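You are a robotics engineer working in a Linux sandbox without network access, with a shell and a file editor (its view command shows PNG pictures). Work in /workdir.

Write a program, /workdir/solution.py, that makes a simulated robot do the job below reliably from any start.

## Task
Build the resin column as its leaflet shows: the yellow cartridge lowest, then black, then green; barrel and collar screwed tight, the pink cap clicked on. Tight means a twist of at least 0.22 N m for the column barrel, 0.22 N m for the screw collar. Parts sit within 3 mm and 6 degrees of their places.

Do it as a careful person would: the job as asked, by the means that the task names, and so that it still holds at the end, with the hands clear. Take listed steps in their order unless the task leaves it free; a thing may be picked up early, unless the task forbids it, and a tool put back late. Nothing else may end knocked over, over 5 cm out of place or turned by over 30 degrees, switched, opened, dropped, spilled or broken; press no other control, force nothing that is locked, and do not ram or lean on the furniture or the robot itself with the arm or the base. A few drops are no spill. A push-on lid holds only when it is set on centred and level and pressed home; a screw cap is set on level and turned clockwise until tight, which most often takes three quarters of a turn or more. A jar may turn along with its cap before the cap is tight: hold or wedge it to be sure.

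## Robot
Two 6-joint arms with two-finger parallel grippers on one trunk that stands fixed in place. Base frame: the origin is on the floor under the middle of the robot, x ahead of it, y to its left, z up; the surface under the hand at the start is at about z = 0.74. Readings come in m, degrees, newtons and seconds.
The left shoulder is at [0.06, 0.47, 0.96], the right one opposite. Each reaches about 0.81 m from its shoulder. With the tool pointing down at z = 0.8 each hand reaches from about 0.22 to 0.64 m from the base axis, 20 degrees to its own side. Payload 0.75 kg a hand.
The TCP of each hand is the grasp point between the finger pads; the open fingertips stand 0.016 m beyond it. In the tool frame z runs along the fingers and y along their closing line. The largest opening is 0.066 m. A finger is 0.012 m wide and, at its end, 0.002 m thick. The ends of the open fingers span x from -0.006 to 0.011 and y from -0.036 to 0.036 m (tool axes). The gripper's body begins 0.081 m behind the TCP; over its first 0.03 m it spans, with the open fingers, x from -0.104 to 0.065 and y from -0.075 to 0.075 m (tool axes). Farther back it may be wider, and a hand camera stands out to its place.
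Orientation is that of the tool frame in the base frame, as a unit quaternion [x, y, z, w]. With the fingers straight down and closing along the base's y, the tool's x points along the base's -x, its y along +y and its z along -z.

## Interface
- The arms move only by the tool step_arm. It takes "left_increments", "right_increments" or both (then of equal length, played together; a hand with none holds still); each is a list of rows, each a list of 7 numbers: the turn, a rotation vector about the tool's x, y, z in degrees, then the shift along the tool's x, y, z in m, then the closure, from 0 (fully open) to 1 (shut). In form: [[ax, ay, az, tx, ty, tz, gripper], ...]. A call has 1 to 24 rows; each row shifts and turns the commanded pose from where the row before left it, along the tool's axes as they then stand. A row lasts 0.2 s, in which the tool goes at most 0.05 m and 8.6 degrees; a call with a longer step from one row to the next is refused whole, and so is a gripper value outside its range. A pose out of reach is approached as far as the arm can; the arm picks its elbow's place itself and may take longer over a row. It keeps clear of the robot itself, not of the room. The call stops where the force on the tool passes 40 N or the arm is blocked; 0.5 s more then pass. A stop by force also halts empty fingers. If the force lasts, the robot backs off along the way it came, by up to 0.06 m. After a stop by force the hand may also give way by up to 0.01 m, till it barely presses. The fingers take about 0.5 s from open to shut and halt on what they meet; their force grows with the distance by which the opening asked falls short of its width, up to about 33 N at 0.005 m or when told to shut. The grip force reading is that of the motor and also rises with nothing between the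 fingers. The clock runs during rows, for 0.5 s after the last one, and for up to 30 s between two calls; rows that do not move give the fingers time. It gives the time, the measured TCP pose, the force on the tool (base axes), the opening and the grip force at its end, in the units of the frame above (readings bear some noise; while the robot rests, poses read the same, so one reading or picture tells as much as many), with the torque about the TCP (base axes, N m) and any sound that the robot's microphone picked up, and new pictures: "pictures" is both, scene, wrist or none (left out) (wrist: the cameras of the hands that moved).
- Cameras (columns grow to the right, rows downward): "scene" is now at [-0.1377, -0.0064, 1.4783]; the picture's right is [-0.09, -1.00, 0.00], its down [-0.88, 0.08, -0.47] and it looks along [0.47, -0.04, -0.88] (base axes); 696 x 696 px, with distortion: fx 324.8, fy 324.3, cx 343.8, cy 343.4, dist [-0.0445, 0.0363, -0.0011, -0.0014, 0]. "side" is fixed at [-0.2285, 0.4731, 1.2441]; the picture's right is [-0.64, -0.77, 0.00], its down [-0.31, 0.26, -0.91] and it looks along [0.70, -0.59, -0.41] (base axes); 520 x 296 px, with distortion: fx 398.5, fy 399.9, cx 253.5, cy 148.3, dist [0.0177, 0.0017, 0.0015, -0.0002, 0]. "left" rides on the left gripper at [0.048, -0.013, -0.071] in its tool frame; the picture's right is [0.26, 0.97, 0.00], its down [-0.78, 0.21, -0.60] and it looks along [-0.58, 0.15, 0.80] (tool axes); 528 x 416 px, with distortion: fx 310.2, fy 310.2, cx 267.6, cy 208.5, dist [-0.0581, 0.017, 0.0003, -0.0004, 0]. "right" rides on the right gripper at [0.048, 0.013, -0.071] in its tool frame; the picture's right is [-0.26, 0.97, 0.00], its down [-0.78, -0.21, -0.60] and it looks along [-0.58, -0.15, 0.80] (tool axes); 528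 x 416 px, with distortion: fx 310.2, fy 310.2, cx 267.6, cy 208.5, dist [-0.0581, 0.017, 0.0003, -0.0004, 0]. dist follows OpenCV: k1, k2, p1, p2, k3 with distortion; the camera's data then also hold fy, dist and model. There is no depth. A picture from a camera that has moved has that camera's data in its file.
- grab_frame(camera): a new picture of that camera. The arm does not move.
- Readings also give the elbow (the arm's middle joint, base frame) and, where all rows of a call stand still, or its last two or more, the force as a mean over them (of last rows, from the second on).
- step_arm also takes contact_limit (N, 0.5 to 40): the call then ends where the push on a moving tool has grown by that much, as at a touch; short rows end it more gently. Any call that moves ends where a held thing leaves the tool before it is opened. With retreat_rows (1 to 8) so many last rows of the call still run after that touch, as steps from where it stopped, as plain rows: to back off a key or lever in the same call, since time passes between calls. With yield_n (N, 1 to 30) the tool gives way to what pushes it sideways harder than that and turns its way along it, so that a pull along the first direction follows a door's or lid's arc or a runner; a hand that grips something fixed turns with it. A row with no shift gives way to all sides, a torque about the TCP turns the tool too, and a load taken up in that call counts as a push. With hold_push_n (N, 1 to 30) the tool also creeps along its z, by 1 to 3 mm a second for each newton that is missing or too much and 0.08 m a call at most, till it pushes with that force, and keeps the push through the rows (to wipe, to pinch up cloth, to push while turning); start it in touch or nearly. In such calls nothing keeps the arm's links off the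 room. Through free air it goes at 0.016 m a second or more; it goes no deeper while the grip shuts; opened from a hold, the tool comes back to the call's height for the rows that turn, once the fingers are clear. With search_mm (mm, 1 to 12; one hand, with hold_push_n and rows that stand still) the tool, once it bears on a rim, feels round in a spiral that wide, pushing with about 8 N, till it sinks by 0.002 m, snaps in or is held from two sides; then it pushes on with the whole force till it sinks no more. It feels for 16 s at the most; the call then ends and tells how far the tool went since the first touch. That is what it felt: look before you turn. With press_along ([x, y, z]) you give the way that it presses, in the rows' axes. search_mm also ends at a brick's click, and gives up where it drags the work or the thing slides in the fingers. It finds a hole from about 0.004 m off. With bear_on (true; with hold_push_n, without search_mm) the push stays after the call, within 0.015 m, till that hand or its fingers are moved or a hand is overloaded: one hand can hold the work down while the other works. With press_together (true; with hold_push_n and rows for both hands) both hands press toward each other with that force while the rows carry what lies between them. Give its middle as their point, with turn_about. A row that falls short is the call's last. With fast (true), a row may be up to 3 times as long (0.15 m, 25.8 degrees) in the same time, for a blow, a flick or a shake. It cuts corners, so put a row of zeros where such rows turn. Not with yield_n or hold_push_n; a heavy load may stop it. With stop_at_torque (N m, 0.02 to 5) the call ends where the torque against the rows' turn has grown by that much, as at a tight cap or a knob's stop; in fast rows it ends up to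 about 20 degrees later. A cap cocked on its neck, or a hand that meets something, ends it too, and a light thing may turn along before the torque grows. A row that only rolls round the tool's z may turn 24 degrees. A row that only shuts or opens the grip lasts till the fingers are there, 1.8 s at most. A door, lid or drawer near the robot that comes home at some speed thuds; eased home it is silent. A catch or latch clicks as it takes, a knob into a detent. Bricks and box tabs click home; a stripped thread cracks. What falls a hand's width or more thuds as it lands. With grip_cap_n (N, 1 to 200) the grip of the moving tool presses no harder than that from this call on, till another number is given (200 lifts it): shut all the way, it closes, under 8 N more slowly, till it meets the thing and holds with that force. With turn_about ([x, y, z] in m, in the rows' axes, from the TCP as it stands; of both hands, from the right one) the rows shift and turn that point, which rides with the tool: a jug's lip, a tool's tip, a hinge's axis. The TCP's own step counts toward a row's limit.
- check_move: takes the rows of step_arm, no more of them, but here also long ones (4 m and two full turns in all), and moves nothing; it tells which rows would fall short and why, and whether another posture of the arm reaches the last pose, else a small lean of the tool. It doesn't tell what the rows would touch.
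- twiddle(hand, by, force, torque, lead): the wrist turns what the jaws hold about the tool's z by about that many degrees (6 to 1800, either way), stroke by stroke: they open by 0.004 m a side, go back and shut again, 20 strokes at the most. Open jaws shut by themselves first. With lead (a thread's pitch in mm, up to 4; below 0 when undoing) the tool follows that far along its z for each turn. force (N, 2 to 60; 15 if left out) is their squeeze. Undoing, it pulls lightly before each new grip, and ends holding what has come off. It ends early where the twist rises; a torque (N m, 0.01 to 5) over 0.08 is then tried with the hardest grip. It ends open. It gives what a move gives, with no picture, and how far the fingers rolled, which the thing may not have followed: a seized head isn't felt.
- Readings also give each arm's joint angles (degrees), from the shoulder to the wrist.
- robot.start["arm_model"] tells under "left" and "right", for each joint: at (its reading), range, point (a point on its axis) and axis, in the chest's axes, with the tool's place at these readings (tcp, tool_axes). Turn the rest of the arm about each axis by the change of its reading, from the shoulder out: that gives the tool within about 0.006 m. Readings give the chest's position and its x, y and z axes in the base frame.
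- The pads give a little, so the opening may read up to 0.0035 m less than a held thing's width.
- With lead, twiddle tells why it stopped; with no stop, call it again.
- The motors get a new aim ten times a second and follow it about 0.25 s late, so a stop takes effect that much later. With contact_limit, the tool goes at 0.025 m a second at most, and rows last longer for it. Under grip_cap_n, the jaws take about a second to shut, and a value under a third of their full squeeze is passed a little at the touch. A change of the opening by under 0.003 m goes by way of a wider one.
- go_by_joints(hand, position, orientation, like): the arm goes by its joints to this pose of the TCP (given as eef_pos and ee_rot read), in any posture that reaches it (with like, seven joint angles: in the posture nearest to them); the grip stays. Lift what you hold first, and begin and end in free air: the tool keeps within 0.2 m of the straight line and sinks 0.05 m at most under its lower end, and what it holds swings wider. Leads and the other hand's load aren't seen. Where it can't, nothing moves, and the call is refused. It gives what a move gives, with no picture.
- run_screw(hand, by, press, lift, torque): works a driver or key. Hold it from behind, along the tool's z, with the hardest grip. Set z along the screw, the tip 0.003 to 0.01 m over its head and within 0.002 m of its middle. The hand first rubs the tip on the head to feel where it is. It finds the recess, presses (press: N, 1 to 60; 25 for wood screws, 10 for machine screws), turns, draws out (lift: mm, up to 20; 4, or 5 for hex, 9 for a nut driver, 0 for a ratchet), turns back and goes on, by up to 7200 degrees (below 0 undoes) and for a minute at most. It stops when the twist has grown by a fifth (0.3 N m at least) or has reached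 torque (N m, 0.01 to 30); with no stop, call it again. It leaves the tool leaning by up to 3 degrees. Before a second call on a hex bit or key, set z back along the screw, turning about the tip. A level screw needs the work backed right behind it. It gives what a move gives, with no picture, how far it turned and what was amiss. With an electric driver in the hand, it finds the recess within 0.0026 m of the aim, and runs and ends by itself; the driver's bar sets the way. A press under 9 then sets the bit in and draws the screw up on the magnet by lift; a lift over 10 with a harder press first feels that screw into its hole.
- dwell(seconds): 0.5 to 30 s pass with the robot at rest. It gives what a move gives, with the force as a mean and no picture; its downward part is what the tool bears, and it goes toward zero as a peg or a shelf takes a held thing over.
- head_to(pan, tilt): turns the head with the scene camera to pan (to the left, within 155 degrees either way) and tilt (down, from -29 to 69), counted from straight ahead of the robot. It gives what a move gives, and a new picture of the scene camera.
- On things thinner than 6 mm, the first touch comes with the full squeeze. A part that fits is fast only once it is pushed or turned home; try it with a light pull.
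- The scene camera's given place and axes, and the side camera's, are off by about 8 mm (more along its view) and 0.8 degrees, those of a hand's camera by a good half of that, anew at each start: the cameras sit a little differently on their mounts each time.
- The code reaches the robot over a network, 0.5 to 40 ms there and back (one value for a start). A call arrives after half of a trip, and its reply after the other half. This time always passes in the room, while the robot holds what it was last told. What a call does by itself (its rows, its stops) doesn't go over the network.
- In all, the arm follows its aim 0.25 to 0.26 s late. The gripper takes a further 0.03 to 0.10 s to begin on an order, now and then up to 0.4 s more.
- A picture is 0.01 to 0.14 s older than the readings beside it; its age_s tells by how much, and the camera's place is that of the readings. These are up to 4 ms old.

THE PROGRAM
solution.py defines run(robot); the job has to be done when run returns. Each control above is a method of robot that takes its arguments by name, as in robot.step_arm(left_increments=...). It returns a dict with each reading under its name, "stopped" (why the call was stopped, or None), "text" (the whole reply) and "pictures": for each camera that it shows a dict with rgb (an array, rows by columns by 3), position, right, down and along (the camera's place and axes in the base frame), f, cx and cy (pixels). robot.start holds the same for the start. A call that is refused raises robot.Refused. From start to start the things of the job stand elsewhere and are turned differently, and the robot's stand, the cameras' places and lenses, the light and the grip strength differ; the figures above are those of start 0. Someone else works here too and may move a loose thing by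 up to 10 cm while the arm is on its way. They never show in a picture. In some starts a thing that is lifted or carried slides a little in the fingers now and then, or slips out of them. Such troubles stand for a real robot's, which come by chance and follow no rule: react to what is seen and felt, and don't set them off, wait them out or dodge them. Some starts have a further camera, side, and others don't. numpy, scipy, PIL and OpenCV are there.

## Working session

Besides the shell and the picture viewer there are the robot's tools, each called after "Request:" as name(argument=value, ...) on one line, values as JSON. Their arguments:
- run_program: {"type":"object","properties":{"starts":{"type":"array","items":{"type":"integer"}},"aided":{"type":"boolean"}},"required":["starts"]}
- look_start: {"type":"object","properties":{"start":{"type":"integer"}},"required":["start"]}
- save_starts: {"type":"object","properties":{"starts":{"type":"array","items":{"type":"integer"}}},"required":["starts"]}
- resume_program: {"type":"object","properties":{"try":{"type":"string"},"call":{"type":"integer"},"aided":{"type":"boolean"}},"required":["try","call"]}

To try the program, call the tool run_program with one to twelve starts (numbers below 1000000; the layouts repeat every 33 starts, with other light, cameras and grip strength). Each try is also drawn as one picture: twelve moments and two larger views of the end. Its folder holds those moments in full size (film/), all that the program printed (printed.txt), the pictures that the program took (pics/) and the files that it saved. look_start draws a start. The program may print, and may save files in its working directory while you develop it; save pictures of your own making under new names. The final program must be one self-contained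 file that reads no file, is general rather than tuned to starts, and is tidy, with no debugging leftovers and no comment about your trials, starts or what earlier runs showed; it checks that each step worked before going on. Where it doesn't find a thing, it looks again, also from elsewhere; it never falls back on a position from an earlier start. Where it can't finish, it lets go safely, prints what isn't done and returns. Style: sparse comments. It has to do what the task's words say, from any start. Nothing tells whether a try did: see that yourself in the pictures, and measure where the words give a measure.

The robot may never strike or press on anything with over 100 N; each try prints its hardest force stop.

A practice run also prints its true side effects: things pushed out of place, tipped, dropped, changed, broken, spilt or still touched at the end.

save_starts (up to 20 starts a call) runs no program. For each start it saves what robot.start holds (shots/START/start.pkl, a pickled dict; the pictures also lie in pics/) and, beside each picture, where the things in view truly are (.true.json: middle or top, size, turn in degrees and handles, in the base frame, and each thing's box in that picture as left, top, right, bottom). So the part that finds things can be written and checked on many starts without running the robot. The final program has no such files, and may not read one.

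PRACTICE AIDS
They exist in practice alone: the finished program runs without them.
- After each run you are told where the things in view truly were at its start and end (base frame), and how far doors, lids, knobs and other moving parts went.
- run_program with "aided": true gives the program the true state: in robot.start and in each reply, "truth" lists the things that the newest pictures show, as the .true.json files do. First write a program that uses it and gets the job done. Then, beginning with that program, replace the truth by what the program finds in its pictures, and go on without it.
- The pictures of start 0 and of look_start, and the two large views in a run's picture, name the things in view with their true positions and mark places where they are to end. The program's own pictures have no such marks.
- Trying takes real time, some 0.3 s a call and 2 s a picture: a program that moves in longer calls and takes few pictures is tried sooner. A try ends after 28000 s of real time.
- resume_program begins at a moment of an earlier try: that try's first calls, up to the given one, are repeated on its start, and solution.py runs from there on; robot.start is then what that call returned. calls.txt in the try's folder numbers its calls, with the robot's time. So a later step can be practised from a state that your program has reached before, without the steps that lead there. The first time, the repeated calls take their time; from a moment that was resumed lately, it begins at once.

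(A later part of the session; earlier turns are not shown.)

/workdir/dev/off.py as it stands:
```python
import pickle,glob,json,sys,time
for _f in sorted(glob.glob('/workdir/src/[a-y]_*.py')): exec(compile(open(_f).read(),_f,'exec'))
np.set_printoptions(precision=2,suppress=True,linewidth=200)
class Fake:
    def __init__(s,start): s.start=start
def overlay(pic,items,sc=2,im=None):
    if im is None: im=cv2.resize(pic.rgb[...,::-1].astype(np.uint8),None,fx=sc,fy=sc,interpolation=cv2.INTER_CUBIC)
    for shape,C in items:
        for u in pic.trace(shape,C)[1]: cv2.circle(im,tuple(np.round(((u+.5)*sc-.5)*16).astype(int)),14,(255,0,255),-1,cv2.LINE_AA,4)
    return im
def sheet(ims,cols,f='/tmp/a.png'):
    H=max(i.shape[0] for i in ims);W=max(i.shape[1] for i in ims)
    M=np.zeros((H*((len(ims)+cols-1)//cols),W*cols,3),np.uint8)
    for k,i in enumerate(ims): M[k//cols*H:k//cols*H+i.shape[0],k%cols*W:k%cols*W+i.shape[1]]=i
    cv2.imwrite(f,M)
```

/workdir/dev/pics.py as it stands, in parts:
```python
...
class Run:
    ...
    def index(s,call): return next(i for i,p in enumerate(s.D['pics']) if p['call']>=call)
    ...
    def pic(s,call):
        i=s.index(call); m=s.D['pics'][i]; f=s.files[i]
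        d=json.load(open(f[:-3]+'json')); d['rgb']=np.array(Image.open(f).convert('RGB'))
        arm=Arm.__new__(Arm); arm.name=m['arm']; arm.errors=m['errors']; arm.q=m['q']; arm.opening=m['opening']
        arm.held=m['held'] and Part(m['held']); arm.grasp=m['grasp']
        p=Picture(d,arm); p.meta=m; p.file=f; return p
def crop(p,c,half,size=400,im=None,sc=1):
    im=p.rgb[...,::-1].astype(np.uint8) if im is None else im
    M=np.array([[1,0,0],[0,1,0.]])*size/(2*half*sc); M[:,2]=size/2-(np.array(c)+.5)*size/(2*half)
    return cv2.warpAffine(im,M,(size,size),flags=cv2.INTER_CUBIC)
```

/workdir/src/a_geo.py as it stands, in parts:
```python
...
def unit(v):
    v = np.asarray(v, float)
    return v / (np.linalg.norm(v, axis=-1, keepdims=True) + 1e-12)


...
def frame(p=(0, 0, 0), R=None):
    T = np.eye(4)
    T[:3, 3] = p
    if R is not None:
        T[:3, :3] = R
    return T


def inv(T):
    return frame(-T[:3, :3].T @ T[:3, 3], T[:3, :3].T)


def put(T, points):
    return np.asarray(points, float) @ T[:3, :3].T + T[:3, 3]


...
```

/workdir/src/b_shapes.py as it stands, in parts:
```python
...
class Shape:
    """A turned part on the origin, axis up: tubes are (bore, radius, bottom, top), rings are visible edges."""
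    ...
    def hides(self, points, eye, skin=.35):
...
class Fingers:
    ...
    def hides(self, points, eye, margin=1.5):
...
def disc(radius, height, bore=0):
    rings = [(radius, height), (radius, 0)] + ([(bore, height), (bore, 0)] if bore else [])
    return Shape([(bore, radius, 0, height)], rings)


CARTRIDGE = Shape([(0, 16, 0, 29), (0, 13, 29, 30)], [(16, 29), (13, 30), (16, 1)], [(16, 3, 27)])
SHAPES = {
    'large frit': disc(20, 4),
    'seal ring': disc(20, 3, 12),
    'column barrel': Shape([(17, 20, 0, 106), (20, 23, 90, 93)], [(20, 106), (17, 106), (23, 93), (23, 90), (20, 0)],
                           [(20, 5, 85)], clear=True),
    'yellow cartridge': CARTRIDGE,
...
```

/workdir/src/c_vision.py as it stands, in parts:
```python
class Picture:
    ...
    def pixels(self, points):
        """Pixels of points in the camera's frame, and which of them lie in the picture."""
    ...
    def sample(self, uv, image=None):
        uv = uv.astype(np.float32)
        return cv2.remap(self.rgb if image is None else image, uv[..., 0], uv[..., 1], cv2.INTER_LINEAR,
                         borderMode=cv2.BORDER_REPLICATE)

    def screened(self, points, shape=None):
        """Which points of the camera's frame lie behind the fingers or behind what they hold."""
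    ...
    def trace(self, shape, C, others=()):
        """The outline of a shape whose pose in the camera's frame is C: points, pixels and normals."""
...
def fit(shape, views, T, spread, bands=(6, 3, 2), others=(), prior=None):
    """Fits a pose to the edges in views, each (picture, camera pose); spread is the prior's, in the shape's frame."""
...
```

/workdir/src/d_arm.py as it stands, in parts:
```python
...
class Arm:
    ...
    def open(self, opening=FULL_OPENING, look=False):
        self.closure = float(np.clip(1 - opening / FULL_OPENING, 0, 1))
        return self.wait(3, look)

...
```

View /tmp/a.png

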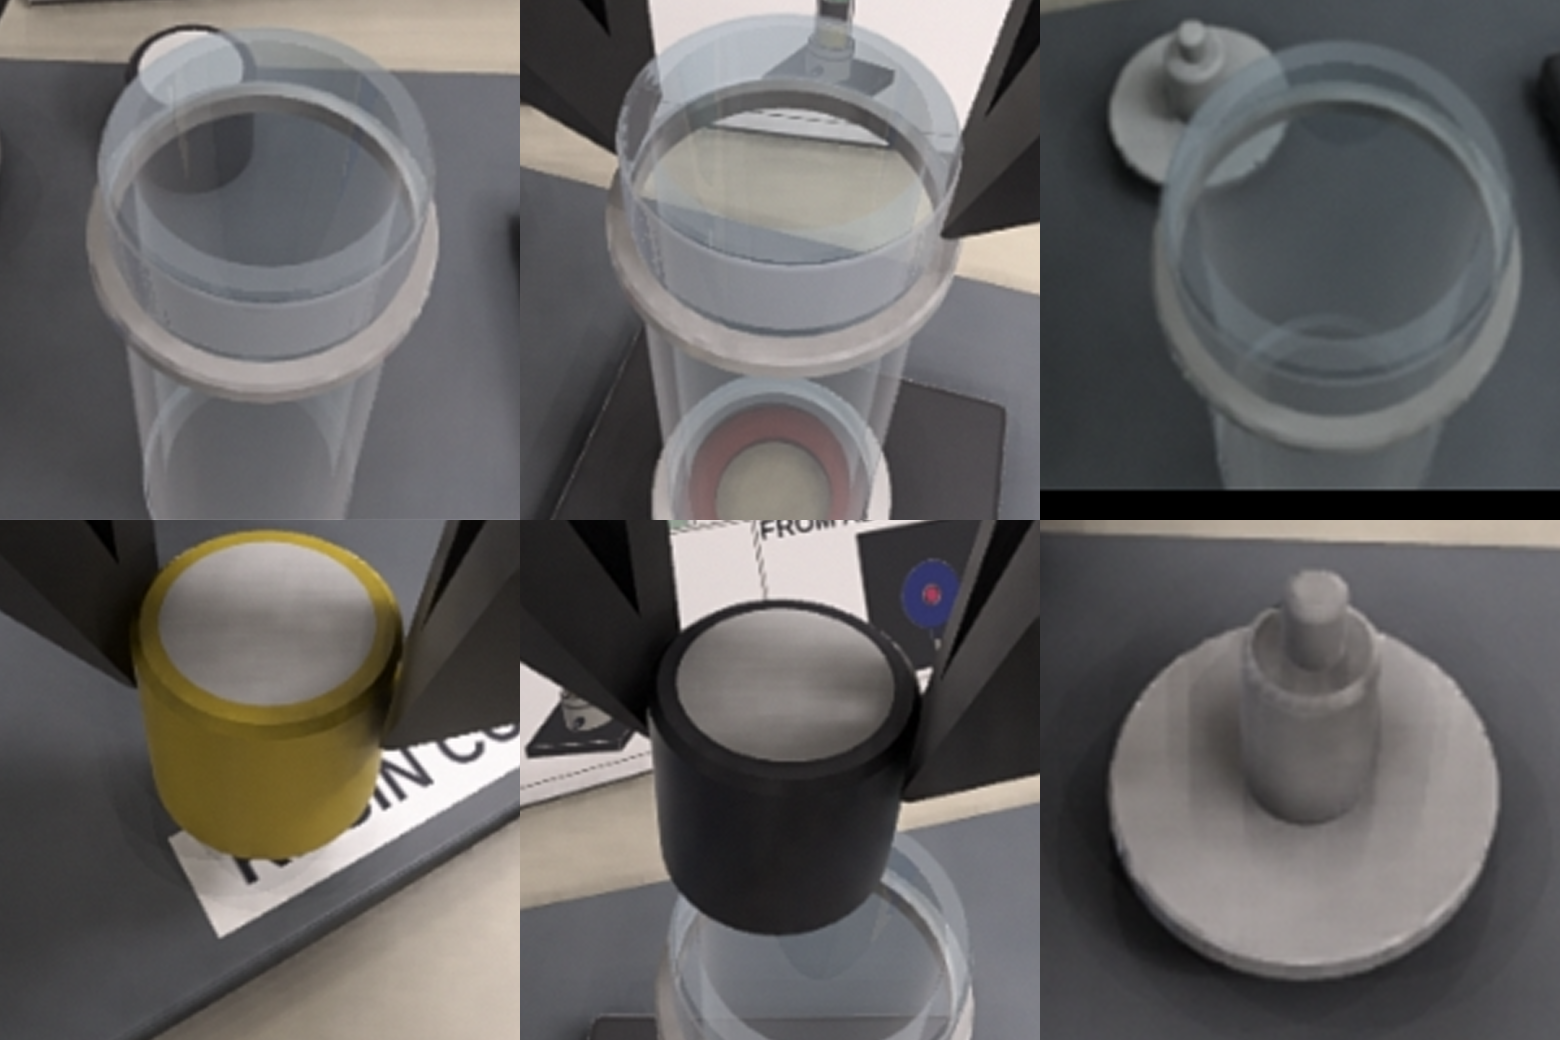

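```bash
cd /workdir; cat > dev/prof.py <<'EOF'
exec(open('/workdir/dev/pics.py').read())
RUNS=[Run('019_start%d'%s) for s in (2,3,5,9)]
def instances(name):
    out=[]
    for R in RUNS:
        L=[l for l in R.log if 'seen '+name in l]
        if len(L)<2: continue
        ps=[R.pic(int(l[1:].split()[0])) for l in L[:2]]
        T=frame(np.array(L[1].split('[')[2].split(']')[0].split(),float))
        if float(L[1].split(']')[3].split()[0])>.35: out.append((ps,T))
    return out
def profile(items,rs,zs,shape):
    S=np.zeros((len(zs),len(rs))); N=np.zeros_like(S)+1e-6
    a=np.linspace(0,2*np.pi,90,endpoint=False)
    for p,C in items:
        soft=cv2.GaussianBlur(p.rgb,(0,0),.5); gx=cv2.Sobel(soft,-1,1,0)/8; gy=cv2.Sobel(soft,-1,0,1)/8; eye=inv(C)[:3,3]
        for i,z in enumerate(zs):
            P=np.stack([rs[:,None]*np.cos(a),rs[:,None]*np.sin(a),z+0*rs[:,None]*a],-1).reshape(-1,3)
            t=np.tile(np.c_[-np.sin(a),np.cos(a),0*a],(len(rs),1))
            uv,ok=p.pixels(put(C,P)); ok&=~p.screened(put(C,P),shape)&~shape.hides(P,eye,1.2)
            al=unit(p.pixels(put(C,P+.1*t))[0]-uv); n=al[:,::-1]*[-1,1]
            U=uv.reshape(len(rs),-1,2); g=p.sample(U,gx).reshape(-1,3)*n[:,:1]+p.sample(U,gy).reshape(-1,3)*n[:,1:]
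            g=np.sqrt((g**2).mean(1)); g=g/(g+6)
            S[i]+=(g*ok).reshape(len(rs),-1).sum(1); N[i]+=ok.reshape(len(rs),-1).sum(1)
    return S/(N+N.max()*.15)
def show(M,rs,zs,sc=3):
    im=cv2.applyColorMap((255*np.clip((M-np.percentile(M,20))/(M.max()-np.percentile(M,20)),0,1)).astype(np.uint8)[::-1],cv2.COLORMAP_TURBO)
    im=cv2.resize(im,None,fx=sc,fy=sc,interpolation=cv2.INTER_CUBIC); return im
def peaks(M,rs,zs,n=8):
    D=cv2.dilate(M,np.ones((9,9))); I=np.argwhere((M==D)&(M>np.percentile(M,60))); I=I[np.argsort(-M[tuple(I.T)])][:n]
    return ' '.join('(%.1f,%.1f:%.2f)'%(rs[j],zs[i],M[i,j]) for i,j in I)
EOF
cat > /tmp/a.py <<'EOF'
exec(open('/workdir/dev/prof.py').read())
ims=[]
for name,rs,zs in (('column barrel',(13,26),(86,110)),('yellow cartridge',(8,19),(-3,33)),('green cartridge',(8,19),(-3,33)),('column head',(1,23),(5,45)),('screw collar',(5,28),(-3,23)),('luer cap',(2,9),(-3,19)),('large frit',(15,23),(-3,7)),('small frit',(12,19),(-3,7)),('seal ring',(9,23),(-3,6))):
    I=instances(name); sh=SHAPES[name]; rs=np.arange(*rs,.15); zs=np.arange(*zs,.15)
    items=[]
    for ps,T in I:
        T,a=fit(sh,[(p,p.pose) for p in ps],T,[3,3,3,.2,.2,.01],(3,2))
        items+=[(p,inv(p.pose)@T) for p in ps]
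    M=profile(items,rs,zs,sh); print(name,len(I),peaks(M,rs,zs)); ims.append(show(M,rs,zs,2))
H=max(i.shape[0] for i in ims); cv2.imwrite('/tmp/a.png',np.hstack([np.pad(i,((0,H-i.shape[0]),(0,6),(0,0))) for i in ims]))
EOF
time python /tmp/a.py
```

```text
column barrel 4 (20.1,91.3:0.53) (23.2,90.7:0.52) (23.1,87.4:0.49) (22.8,88.7:0.49) (19.5,88.7:0.48) (20.2,105.7:0.45) (16.6,106.4:0.43) (21.1,89.8:0.42)
yellow cartridge 4 (12.8,30.1:0.65) (15.1,30.6:0.55) (16.1,28.9:0.54) (13.6,32.8:0.49) (14.0,27.9:0.47) (16.3,2.1:0.42) (16.6,17.5:0.29) (16.6,19.5:0.29)
green cartridge 4 (12.7,30.1:0.71) (16.1,28.9:0.41) (14.9,30.1:0.41) (16.1,1.2:0.32) (16.4,16.0:0.18)
column head 3 (20.0,12.8:0.69) (19.6,8.3:0.53) (19.1,6.7:0.52) (2.8,41.0:0.46) (5.5,34.0:0.41) (6.2,32.5:0.40) (4.9,37.6:0.36) (6.5,13.3:0.35)
screw collar 3 (7.9,20.1:0.65) (25.0,20.1:0.51) (6.8,18.0:0.46) (8.0,16.0:0.42) (25.4,1.5:0.36) (23.9,17.8:0.28) (5.0,4.3:0.24) (5.0,7.8:0.21)
luer cap 2 (6.3,15.6:0.52) (5.6,17.2:0.43) (6.6,2.7:0.35) (6.9,10.0:0.33) (4.4,-3.0:0.31) (6.6,-0.5:0.31) (5.3,-2.0:0.31)
large frit 4 (20.1,3.7:0.69) (19.7,-0.5:0.51)
small frit 2 (16.1,3.9:0.72) (15.5,-0.9:0.54)
seal ring 4 (12.6,3.0:0.63) (20.1,2.2:0.54) (11.3,-1.5:0.38)
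real	1m8.655s
user	1m8.620s
sys	0m0.150s
```

View /tmp/a.png

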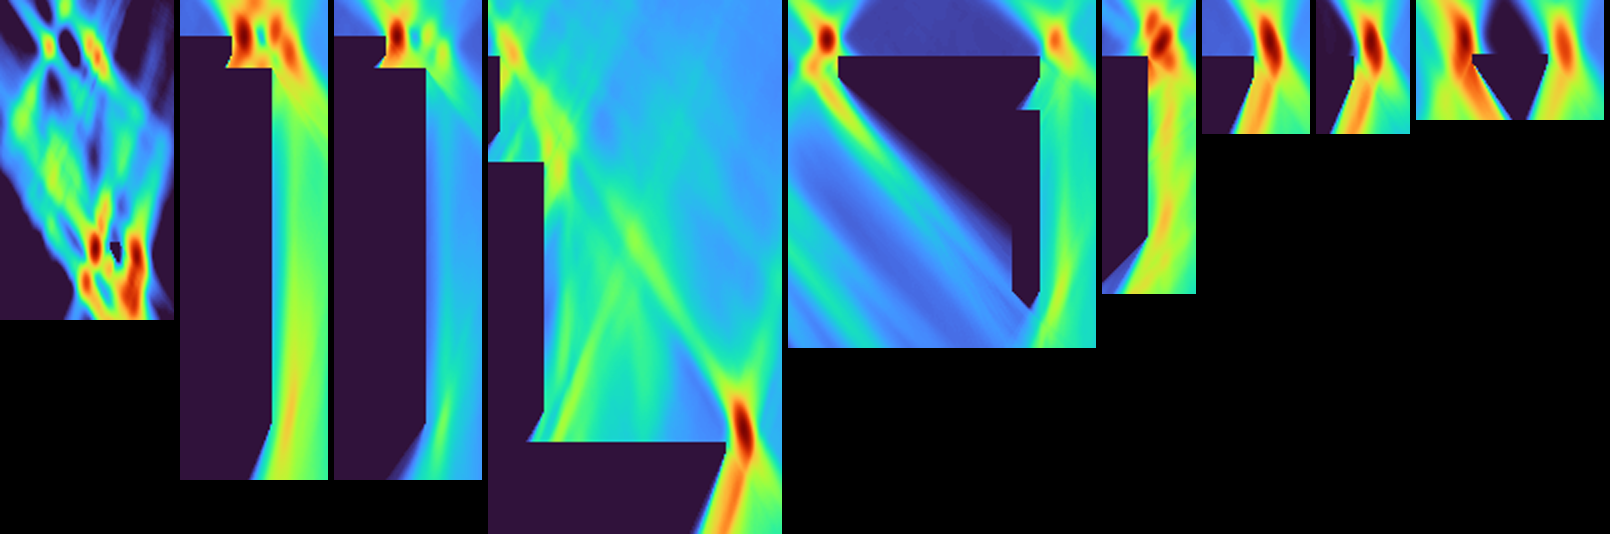

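```bash
cd /workdir; python - <<'EOF'
s=open('src/b_shapes.py').read()
a=s.index("CARTRIDGE = Shape")
s=s[:a]+'''CARTRIDGE = Shape([(0, 16, 1.2, 28.8), (0, 14.8, 0, 30)], [(12.8, 30), (14.8, 30), (16, 28.8), (16, 1.2), (14.8, 0)],
                  [(16, 3, 27)])
SHAPES = {
    'large frit': disc(20, 4),
    'seal ring': disc(20, 3, 12.5),
    'column barrel': Shape([(16.5, 20, 0, 106), (20, 23, 88, 91)],
                           [(20, 106), (16.5, 106), (20, 91), (23, 91), (20, 88), (23, 88), (20, 0), (16.5, 0)],
                           [(20, 5, 80)], clear=True),
    'yellow cartridge': CARTRIDGE,
    'black cartridge': CARTRIDGE,
    'green cartridge': CARTRIDGE,
    'small frit': disc(16, 4),
    'column head': Shape([(0, 16, 0, 10), (0, 20, 10, 13), (0, 6, 13, 33), (0, 3, 33, 41)],
                         [(20, 13), (20, 10), (16, 0), (6, 33), (6, 13), (2.8, 41)], [(6, 15, 31)]),
    'screw collar': Shape([(8, 25, 16, 20), (20.5, 25, 0, 16)], [(25, 20), (8, 20), (8, 16), (25, 0), (20.5, 0)], [(25, 2, 18)]),
    'luer cap': Shape([(0, 6.5, 0, 16)], [(6.3, 16), (6.5, 0)], [(6.5, 2, 14)]),
}
'''
open('src/b_shapes.py','w').write(s)
EOF
cat > /tmp/a.py <<'EOF'
exec(open('/workdir/dev/prof.py').read())
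ims=[]
for name,k in (('column barrel',0),('column barrel',1),('yellow cartridge',0),('column head',0),('column head',1),('screw collar',1),('luer cap',0),('seal ring',1)):
    ps,T=instances(name)[k]; sh=SHAPES[name]
    T,a=fit(sh,[(p,p.pose) for p in ps],T,[3,3,3,.2,.2,.01],(6,3,2)); p=ps[1]; C=inv(p.pose)@T
    uv=p.trace(sh,C)[1]; c=(uv.min(0)+uv.max(0))/2; print(name,a,T[:3,3])
    ims.append(crop(p,c,(uv.max(0)-uv.min(0)).max()*.6,400,overlay(p,[(sh,C)],4),4)[::-1,::-1])
sheet(ims,4)
EOF
python /tmp/a.py
```

```text
column barrel 0.7065050784865625 [543.38 338.8  749.69]
column barrel 0.7645238586755652 [519.27 251.38 748.13]
yellow cartridge 0.8326867318984222 [344.79 126.37 748.8 ]
column head 0.7452578316057139 [537.11 264.04 749.48]
column head 0.715692199202809 [578.83 335.1  748.93]
screw collar 0.8000974400966979 [ 368.95 -102.1   750.8 ]
luer cap 0.6936175884159368 [462.98 230.74 749.83]
seal ring 0.8012528354456104 [428.62  14.97 756.84]
```

View /tmp/a.png

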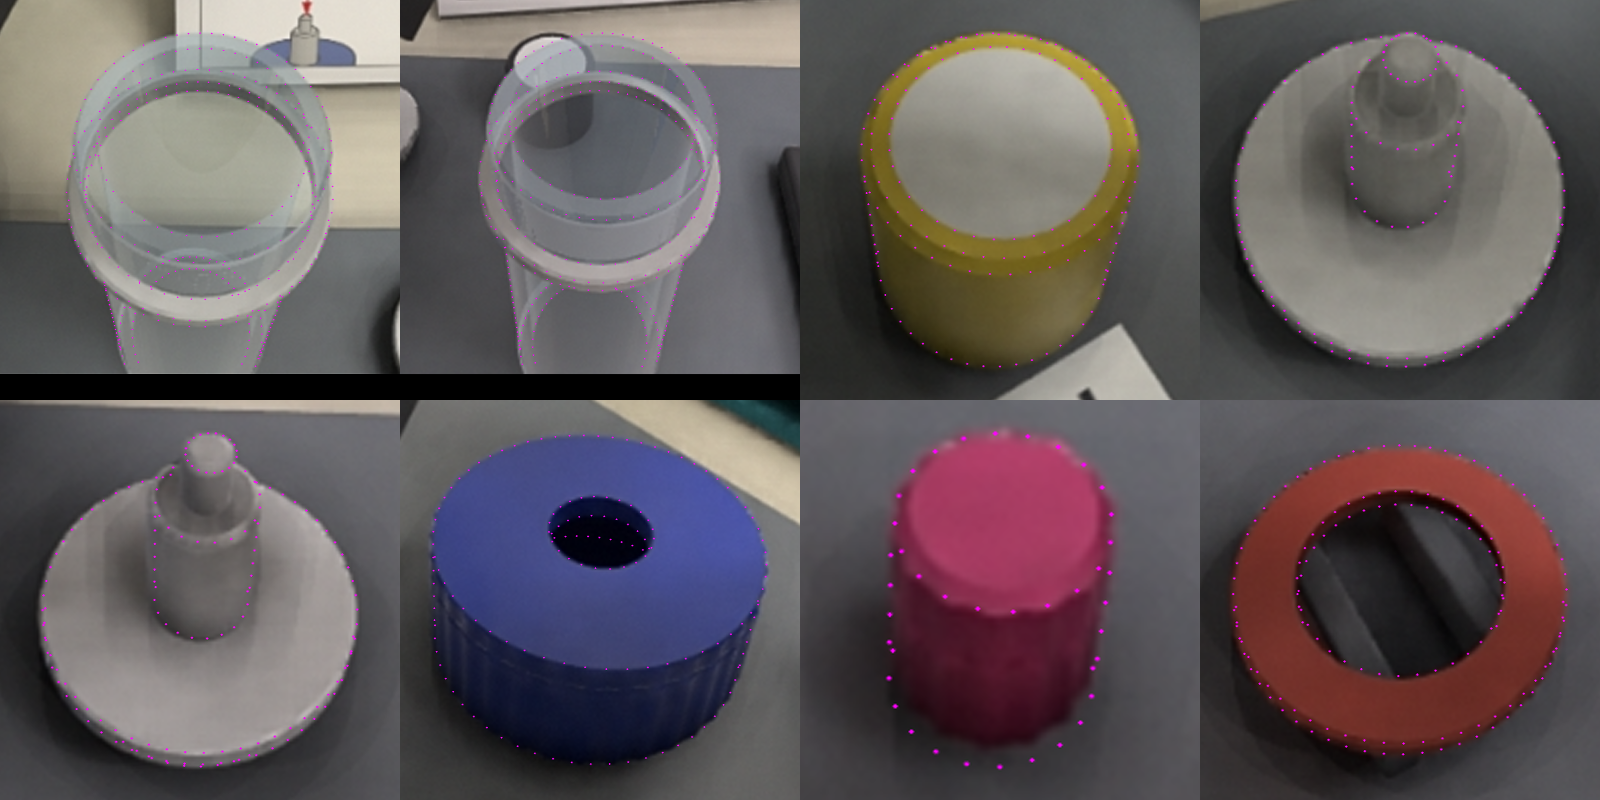

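```bash
cd /workdir; ls; ls src dev runs | head -100; wc -l src/*.py dev/*.py; cat build.sh
```

```text
__pycache__
build.sh
dev
pics
runs
shots
solution.py
src
start0
summ.py
dev:
a2.py
a3.py
boxpnp.py
cal1.py
cal2.py
cal3.py
cam.py
crop.py
dbg.py
dyn.py
e1.py
e10.py
e11.py
e12.py
e2.py
e3.py
e4.py
e5.py
e6.py
e7.py
e8.py
e9.py
fing.py
kin.py
lib0.py
mont.py
off.py
pics.py
prof.py
t1.py
t2.py
v1.py
vis.py
x1.py
x2.py

runs:
003_start0
004_start28
005_start2
006_start2
007_start2
007_start35
008_start12
008_start30
008_start42
008_start9
009_start2
009_start35
009_start68
010_start35
010_start68
011_start2
011_start9
012_start9
013_start9
014_start2
014_start9
015_start2
015_start9
016_start9
017_start9
018_start2
019_start2
019_start3
019_start5
019_start9

src:
a_geo.py
b_shapes.py
c_vision.py
d_arm.py
e_calib.py
f_plan.py
    81 src/a_geo.py
   126 src/b_shapes.py
   120 src/c_vision.py
   141 src/d_arm.py
    58 src/e_calib.py
   128 src/f_plan.py
     8 dev/a2.py
    17 dev/a3.py
    23 dev/boxpnp.py
    35 dev/cal1.py
   104 dev/cal2.py
    22 dev/cal3.py
    12 dev/cam.py
    11 dev/crop.py
    63 dev/dbg.py
    28 dev/dyn.py
    24 dev/e1.py
    34 dev/e10.py
    40 dev/e11.py
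    24 dev/e12.py
    18 dev/e2.py
    30 dev/e3.py
    20 dev/e4.py
    35 dev/e5.py
    32 dev/e6.py
    28 dev/e7.py
    28 dev/e8.py
    41 dev/e9.py
    40 dev/fing.py
    20 dev/kin.py
    38 dev/lib0.py
    15 dev/mont.py
    15 dev/off.py
    19 dev/pics.py
    31 dev/prof.py
    10 dev/t1.py
    15 dev/t2.py
    14 dev/v1.py
    67 dev/vis.py
   167 dev/x1.py
   196 dev/x2.py
  1978 total
#!/bin/bash
# build.sh [extra dev files]
cd /workdir; cat src/[a-y]_*.py "$@" > solution.py; python -m py_compile solution.py && wc -l solution.py
```

```bash
cd /workdir; cat src/a_geo.py src/b_shapes.py src/c_vision.py
```

```text
import numpy as np
import cv2
from scipy.spatial.transform import Rotation

# Lengths are in mm; poses are 4 x 4 matrices in the base frame.
SHOULDER = {'left': np.array([60., 470, 960]), 'right': np.array([60., -470, 960])}
UPPER, FORE, HAND = 305.9, 300.0, 199.7
FLANGE = np.array([[0, 0, 1], [0, 1, 0], [-1, 0, 0.]])
UP = np.array([0, 0, 1.])


def unit(v):
    v = np.asarray(v, float)
    return v / (np.linalg.norm(v, axis=-1, keepdims=True) + 1e-12)


def rot(degrees):
    return cv2.Rodrigues(np.radians(np.asarray(degrees, float)))[0]


def frame(p=(0, 0, 0), R=None):
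    T = np.eye(4)
    T[:3, 3] = p
    if R is not None:
        T[:3, :3] = R
    return T


def inv(T):
    return frame(-T[:3, :3].T @ T[:3, 3], T[:3, :3].T)


def put(T, points):
    return np.asarray(points, float) @ T[:3, :3].T + T[:3, 3]


def step(x):
    return frame(x[:3], rot(x[3:6]))


def unstep(T):
    return np.r_[T[:3, 3], Rotation.from_matrix(T[:3, :3]).as_rotvec(degrees=True)]


def span(A, B):
    """The distance and the angle between two poses."""
    return np.linalg.norm(unstep(inv(A) @ B).reshape(2, 3), axis=1)


def lean(azimuth, tilt):
    """Tool axes: the fingers point down and lean towards the azimuth, closing level."""
    return rot([0, 0, azimuth]) @ rot([0, 180 - tilt, 0])


def forward(hand, q):
    R = rot([0, 0, q[0]]) @ rot([0, q[1], 0])
    p = SHOULDER[hand] + R[:, 2] * UPPER
    R = R @ rot([0, q[2] - 90, 0])
    p = p + R[:, 0] * FORE
    R = R @ rot([q[3], 0, 0]) @ rot([0, q[4], 0])
    return frame(p + R[:, 0] * HAND, R @ rot([q[5], 0, 0]) @ FLANGE)


def stretch(hand, T):
    return np.linalg.norm(T[:3, 3] - HAND * T[:3, 2] - SHOULDER[hand])


def inverse(hand, T):
    w = T[:3, 3] - HAND * T[:3, 2] - SHOULDER[hand]
    elbow = np.arccos(np.clip((w @ w - UPPER ** 2 - FORE ** 2) / (2 * UPPER * FORE), -1, 1))
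    pitch = np.arctan2(np.hypot(w[0], w[1]), w[2])
    pitch -= np.arctan2(FORE * np.sin(elbow), UPPER + FORE * np.cos(elbow))
    q = np.degrees([np.arctan2(w[1], w[0]), pitch, elbow])
    M = (rot([0, 0, q[0]]) @ rot([0, q[1] + q[2] - 90, 0])).T @ T[:3, :3] @ FLANGE.T
    wrist = [np.arctan2(M[1, 0], -M[2, 0]), np.arccos(np.clip(M[0, 0], -1, 1)), np.arctan2(M[0, 1], M[0, 2])]
    return np.r_[q, np.degrees(wrist)]


def blend(A, B, s):
    turn = unstep(inv(A) @ B)[3:]
    return frame(A[:3, 3] + s * (B[:3, 3] - A[:3, 3]), A[:3, :3] @ rot(s * turn))


def circle(r, z, n):
    a = (np.arange(n) + .5) * 2 * np.pi / n
    return np.c_[r * np.cos(a), r * np.sin(a), np.full(n, z)], np.c_[-np.sin(a), np.cos(a), np.zeros(n)]


def line(a, b, n):
    a, b = np.array(a, float), np.array(b, float)
    return a + (np.arange(n)[:, None] + .5) / n * (b - a), np.tile(unit(b - a), (n, 1))


def joined(pieces):
    return [np.concatenate(column) for column in zip(*pieces)]


class Shape:
    """A turned part on the origin, axis up: tubes are (bore, radius, bottom, top), rings are visible edges."""

    def __init__(self, tubes, rings, walls=(), clear=False):
        self.tubes, self.rings, self.walls, self.clear = tubes, rings, walls, clear
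        self.radius = max(t[1] for t in tubes)
        self.height = max(t[3] for t in tubes)
        self.edges = joined([circle(r, z, int(np.clip(3 * r, 20, 60))) for r, z in rings])

    def hides(self, points, eye, skin=.35):
        hidden = np.zeros(len(points), bool)
        d = eye - points
        dz = np.where(abs(d[:, 2]) < 1e-6, 1e-6, d[:, 2])
        a = (d[:, :2] ** 2).sum(1) + 1e-9
        b = (points[:, :2] * d[:, :2]).sum(1)
        c = (points[:, :2] ** 2).sum(1)
        for bore, radius, bottom, top in self.tubes[self.clear:]:
            ends = (np.array([[bottom + skin], [top - skin]]) - points[:, 2]) / dz
            t0, t1 = np.maximum(ends.min(0), 0), np.minimum(ends.max(0), 1)
            t = np.stack([np.minimum(np.maximum(-b / a, t0), t1), t0, t1])
            r2 = a * t * t + 2 * b * t + c
            inside = r2.max(0) > ((bore + skin) ** 2 if bore else -1)
            hidden |= (t1 > t0) & (r2[0] < (radius - skin) ** 2) & inside
        return hidden

    def outline(self, eye):
        pieces = [self.edges]
        for r, bottom, top in self.walls:
            spread = np.arccos(r / max(r, np.hypot(eye[0], eye[1])))
            for a in np.arctan2(eye[1], eye[0]) + np.array([-spread, spread]):
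                x, y = r * np.cos(a), r * np.sin(a)
                pieces.append(line([x, y, bottom], [x, y, top], int(np.clip((top - bottom) / 2.5, 3, 24))))
        points, tangents = joined(pieces)
        seen = ~self.hides(points, eye)
        return points[seen], tangents[seen]


class Foot(Shape):
    def outline(self, eye):
        pieces = [Shape.outline(self, eye)]
        for quarter in range(4):
            R = rot([0, 0, 90 * quarter])
            e = eye @ R
            if e[0] < PLATE - 5:
                x, z = PLATE - FILLET, PLATE_TOP - FILLET
                d = unit([e[0] - x, 0, e[2] - z])
                points, tangents = line([x, 5 - x, z], [x, x - 5, z], 16)
                points = (points + FILLET * np.array([d[2], 0, -d[0]])) @ R.T
                seen = ~self.hides(points, eye)
                pieces.append((points[seen], tangents[seen] @ R.T))
        return joined(pieces)


class Fingers:
    """Both fingers in the tool frame."""

    def __init__(self, opening):
        self.gap = opening / 2

    def outline(self, eye):
        pieces = []
        for side in (-1, 1):
            far = [[-1.65 - .354 * d, side * (self.gap + .097 * d), TIP - d] for d in (2, 45)]
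            near = [[8.18 + .202 * d, side * (self.gap + 1.8 + .433 * d), TIP - d] for d in (2, 32)]
            end = [[x, side * self.gap, TIP] for x in (0, 6.7)]
            pieces += [line(*far, 25), line(*near, 25), line(*end, 8)]
        return joined(pieces)

    def hides(self, points, eye, margin=1.5):
        hidden = np.zeros(len(points), bool)
        for side in (-1, 1):
            normals = np.array([[0, 0, 1], [-1, 0, .354], [1, 0, .202], [0, -side, -.097], [0, side, .433]])
            limits = np.array([0, 1.65, 8.18, -self.gap, self.gap + 1.8]) + margin
            room = limits - (points - [0, 0, TIP]) @ normals.T
            rate = (eye - points) @ normals.T
            t = room / np.where(abs(rate) < 1e-9, 1e-9, rate)
            hidden |= np.where(rate < 0, t, 0).max(1).clip(0) < np.where(rate >= 0, t, 1).min(1).clip(None, 1)
        return hidden


TIP = 16.65
PLATE, PLATE_TOP, FILLET = 55, 16, 3
RIM, SOCKET = 58, 46

FOOT = Foot([(20.45, 24.5, SOCKET, RIM), (20.45, 25, SOCKET, RIM - .5), (0, 25, 0, SOCKET)],
            [(20.45, RIM), (25, RIM - .5), (25, PLATE_TOP)], [(25, 24, 56)])


def disc(radius, height, bore=0):
    rings = [(radius, height), (radius, 0)] + ([(bore, height), (bore, 0)] if bore else [])
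    return Shape([(bore, radius, 0, height)], rings)


CARTRIDGE = Shape([(0, 16, 1.2, 28.8), (0, 14.8, 0, 30)], [(12.8, 30), (14.8, 30), (16, 28.8), (16, 1.2), (14.8, 0)],
                  [(16, 3, 27)])
SHAPES = {
    'large frit': disc(20, 4),
    'seal ring': disc(20, 3, 12.5),
    'column barrel': Shape([(16.5, 20, 0, 106), (20, 23, 88, 91)],
                           [(20, 106), (16.5, 106), (20, 91), (23, 91), (20, 88), (23, 88), (20, 0), (16.5, 0)],
                           [(20, 5, 80)], clear=True),
    'yellow cartridge': CARTRIDGE,
    'black cartridge': CARTRIDGE,
    'green cartridge': CARTRIDGE,
    'small frit': disc(16, 4),
    'column head': Shape([(0, 16, 0, 10), (0, 20, 10, 13), (0, 6, 13, 33), (0, 3, 33, 41)],
                         [(20, 13), (20, 10), (16, 0), (6, 33), (6, 13), (2.8, 41)], [(6, 15, 31)]),
    'screw collar': Shape([(8, 25, 16, 20), (20.5, 25, 0, 16)], [(25, 20), (8, 20), (8, 16), (25, 0), (20.5, 0)], [(25, 2, 18)]),
    'luer cap': Shape([(0, 6.5, 0, 16)], [(6.3, 16), (6.5, 0)], [(6.5, 2, 14)]),
}


class Picture:
    def __init__(self, data, arm=None):
        self.rgb = np.ascontiguousarray(data['rgb'], np.float32)
        self.focal = np.array([data['f'], data.get('fy', data['f'])])
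        self.centre = np.array([data['cx'], data['cy']])
        self.dist = np.array(data.get('dist', [0] * 5), float)
        self.size = np.array(self.rgb.shape[1::-1])
        axes = np.array([data['right'], data['down'], data['along']], float).T
        self.given = frame(1000 * np.array(data['position']), Rotation.from_matrix(axes).as_matrix())
        self.arm = arm
        if arm:
            self.q, self.fingers = arm.q.copy(), Fingers(arm.opening)
            self.load = arm.held and (arm.held.shape, arm.grasp.copy())

    @property
    def pose(self):
        return self.arm.true(self.q) @ self.arm.mount if self.arm else self.given

    def pixels(self, points):
        """Pixels of points in the camera's frame, and which of them lie in the picture."""
        xy = points[..., :2] / np.maximum(points[..., 2:], 1)
        x, y = xy[..., 0], xy[..., 1]
        k1, k2, p1, p2, k3 = self.dist
        r2 = x * x + y * y
        k = 1 + r2 * (k1 + r2 * (k2 + r2 * k3))
        bent = np.stack([x * k + 2 * p1 * x * y + p2 * (r2 + 2 * x * x),
                         y * k + 2 * p2 * x * y + p1 * (r2 + 2 * y * y)], -1)
        uv = bent * self.focal + self.centre
        return uv, (points[..., 2] > 15) & (r2 < 3) & ((uv > 3) & (uv < self.size - 4)).all(-1)

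    def sample(self, uv, image=None):
        uv = uv.astype(np.float32)
        return cv2.remap(self.rgb if image is None else image, uv[..., 0], uv[..., 1], cv2.INTER_LINEAR,
                         borderMode=cv2.BORDER_REPLICATE)

    def screened(self, points, shape=None):
        """Which points of the camera's frame lie behind the fingers or behind what they hold."""
        if not self.arm or isinstance(shape, Fingers):
            return np.zeros(len(points), bool)
        hidden = self.fingers.hides(put(self.arm.mount, points), self.arm.mount[:3, 3])
        if self.load and self.load[0] is not shape:
            back = inv(self.load[1]) @ self.arm.mount
            hidden |= self.load[0].hides(put(back, points), back[:3, 3], -1.5)
        return hidden

    def trace(self, shape, C, others=()):
        """The outline of a shape whose pose in the camera's frame is C: points, pixels and normals."""
        points, tangents = shape.outline(inv(C)[:3, 3])
        seen = put(C, points)
        uv, ok = self.pixels(seen)
        ok &= ~self.screened(seen, shape)
        for other, T in others:
            back = inv(T) @ self.pose
            ok &= ~other.hides(put(back, seen), back[:3, 3], -.5)
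        along = unit(self.pixels(put(C, points + .1 * tangents))[0] - uv)
        return points[ok], uv[ok], along[ok, ::-1] * [-1, 1]

    def edges(self, uv, normals, band):
        """Offset and strength of the best colour edge across each outline point."""
        k = np.arange(-band - 1.5, band + 1.6, .5)
        comb = uv[:, None] + k[:, None] * normals[:, None]
        aside = (normals[:, ::-1] * [-1, 1])[:, None]
        strip = sum(self.sample(comb + s * aside) for s in (-1.2, 0, 1.2)) / 3
        slope = (strip[:, 4:] - strip[:, :-4] + strip[:, 3:-1] - strip[:, 1:-3]) / 2
        g, k = np.sqrt((slope ** 2).mean(2)), k[3:-3]
        peak = (g[:, 1:-1] >= g[:, :-2]) & (g[:, 1:-1] > g[:, 2:])
        merit = peak * np.sqrt(g[:, 1:-1]) * np.exp(-(k / band) ** 2)
        i, rows = merit.argmax(1), np.arange(len(uv))
        a, b, c = g[rows, i], g[rows, i + 1], g[rows, i + 2]
        return k[i] + (.25 * (a - c) / np.minimum(a - 2 * b + c, -1e-6)).clip(-.5, .5), b * (merit.max(1) > 0)

    def evidence(self, shape, C, band, others=()):
        """Normal equations for a small step of the shape in its own frame, and each edge's agreement."""
        points, uv, normals = self.trace(shape, C, others)
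        if len(points) < 6:
            return np.zeros((6, 6)), np.zeros(6), np.zeros(0)
        offset, strength = self.edges(uv, normals, band)
        seen = put(C, points)
        across = normals * self.focal / seen[:, 2:]
        pull = np.c_[across, -(across * seen[:, :2]).sum(1) / seen[:, 2]] @ C[:3, :3]
        J = np.c_[pull, np.radians(np.cross(points, pull))]
        sure = np.clip(strength / 10, 0, 1)
        weight = sure ** 2 / (1 + (4 * offset / band) ** 2) / max(1, band / 2) ** 2
        return J.T @ (weight[:, None] * J), J.T @ (weight * offset), sure * np.exp(-(offset / 1.5) ** 2)

    def shift(self, shape, C, reach, others=()):
        """C moved across the view to where its outline best meets edges, within reach pixels."""
        _, uv, normals = self.trace(shape, C, others)
        if len(uv) < 6:
            return C
        if not hasattr(self, 'slopes'):
            soft = cv2.GaussianBlur(self.rgb, (0, 0), 1.3)
            gx, gy = cv2.Sobel(soft, -1, 1, 0) / 8, cv2.Sobel(soft, -1, 0, 1) / 8
            self.slopes = np.stack([(gx * gx).mean(2), (gx * gy).mean(2), (gy * gy).mean(2)])
            self.slopes /= self.slopes[0] + self.slopes[2] + 4
        padded = np.pad(self.slopes, ((0, 0), (reach, reach), (reach, reach)))
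        n = 2 * reach + 1
        score = np.zeros((n, n))
        for (x, y), (a, b) in zip(uv.round().astype(int), normals):
            xx, xy, yy = padded[:, y:y + n, x:x + n]
            score += (a * a - .3) * xx + 2 * a * b * xy + (b * b - .3) * yy
        best = np.array(np.unravel_index(score.argmax(), score.shape))[::-1] - reach
        depth = put(C, [0, 0, getattr(shape, 'height', 0) / 2])[2]
        return frame(np.r_[best / self.focal * depth, 0]) @ C


def fit(shape, views, T, spread, bands=(6, 3, 2), others=(), prior=None):
    """Fits a pose to the edges in views, each (picture, camera pose); spread is the prior's, in the shape's frame."""
    prior = T if prior is None else prior
    stiffness = np.diag(1 / np.asarray(spread, float) ** 2)
    for band in np.repeat(bands, 2):
        H, g, agreement = stiffness.copy(), stiffness @ unstep(inv(T) @ prior), []
        for picture, camera in views:
            h, b, a = picture.evidence(shape, inv(camera) @ T, band, others)
            H, g = H + h, g + b
            agreement += list(a)
        T = T @ step(np.linalg.solve(H, g))
    return T, sum(agreement) / (len(agreement) + 5)
```

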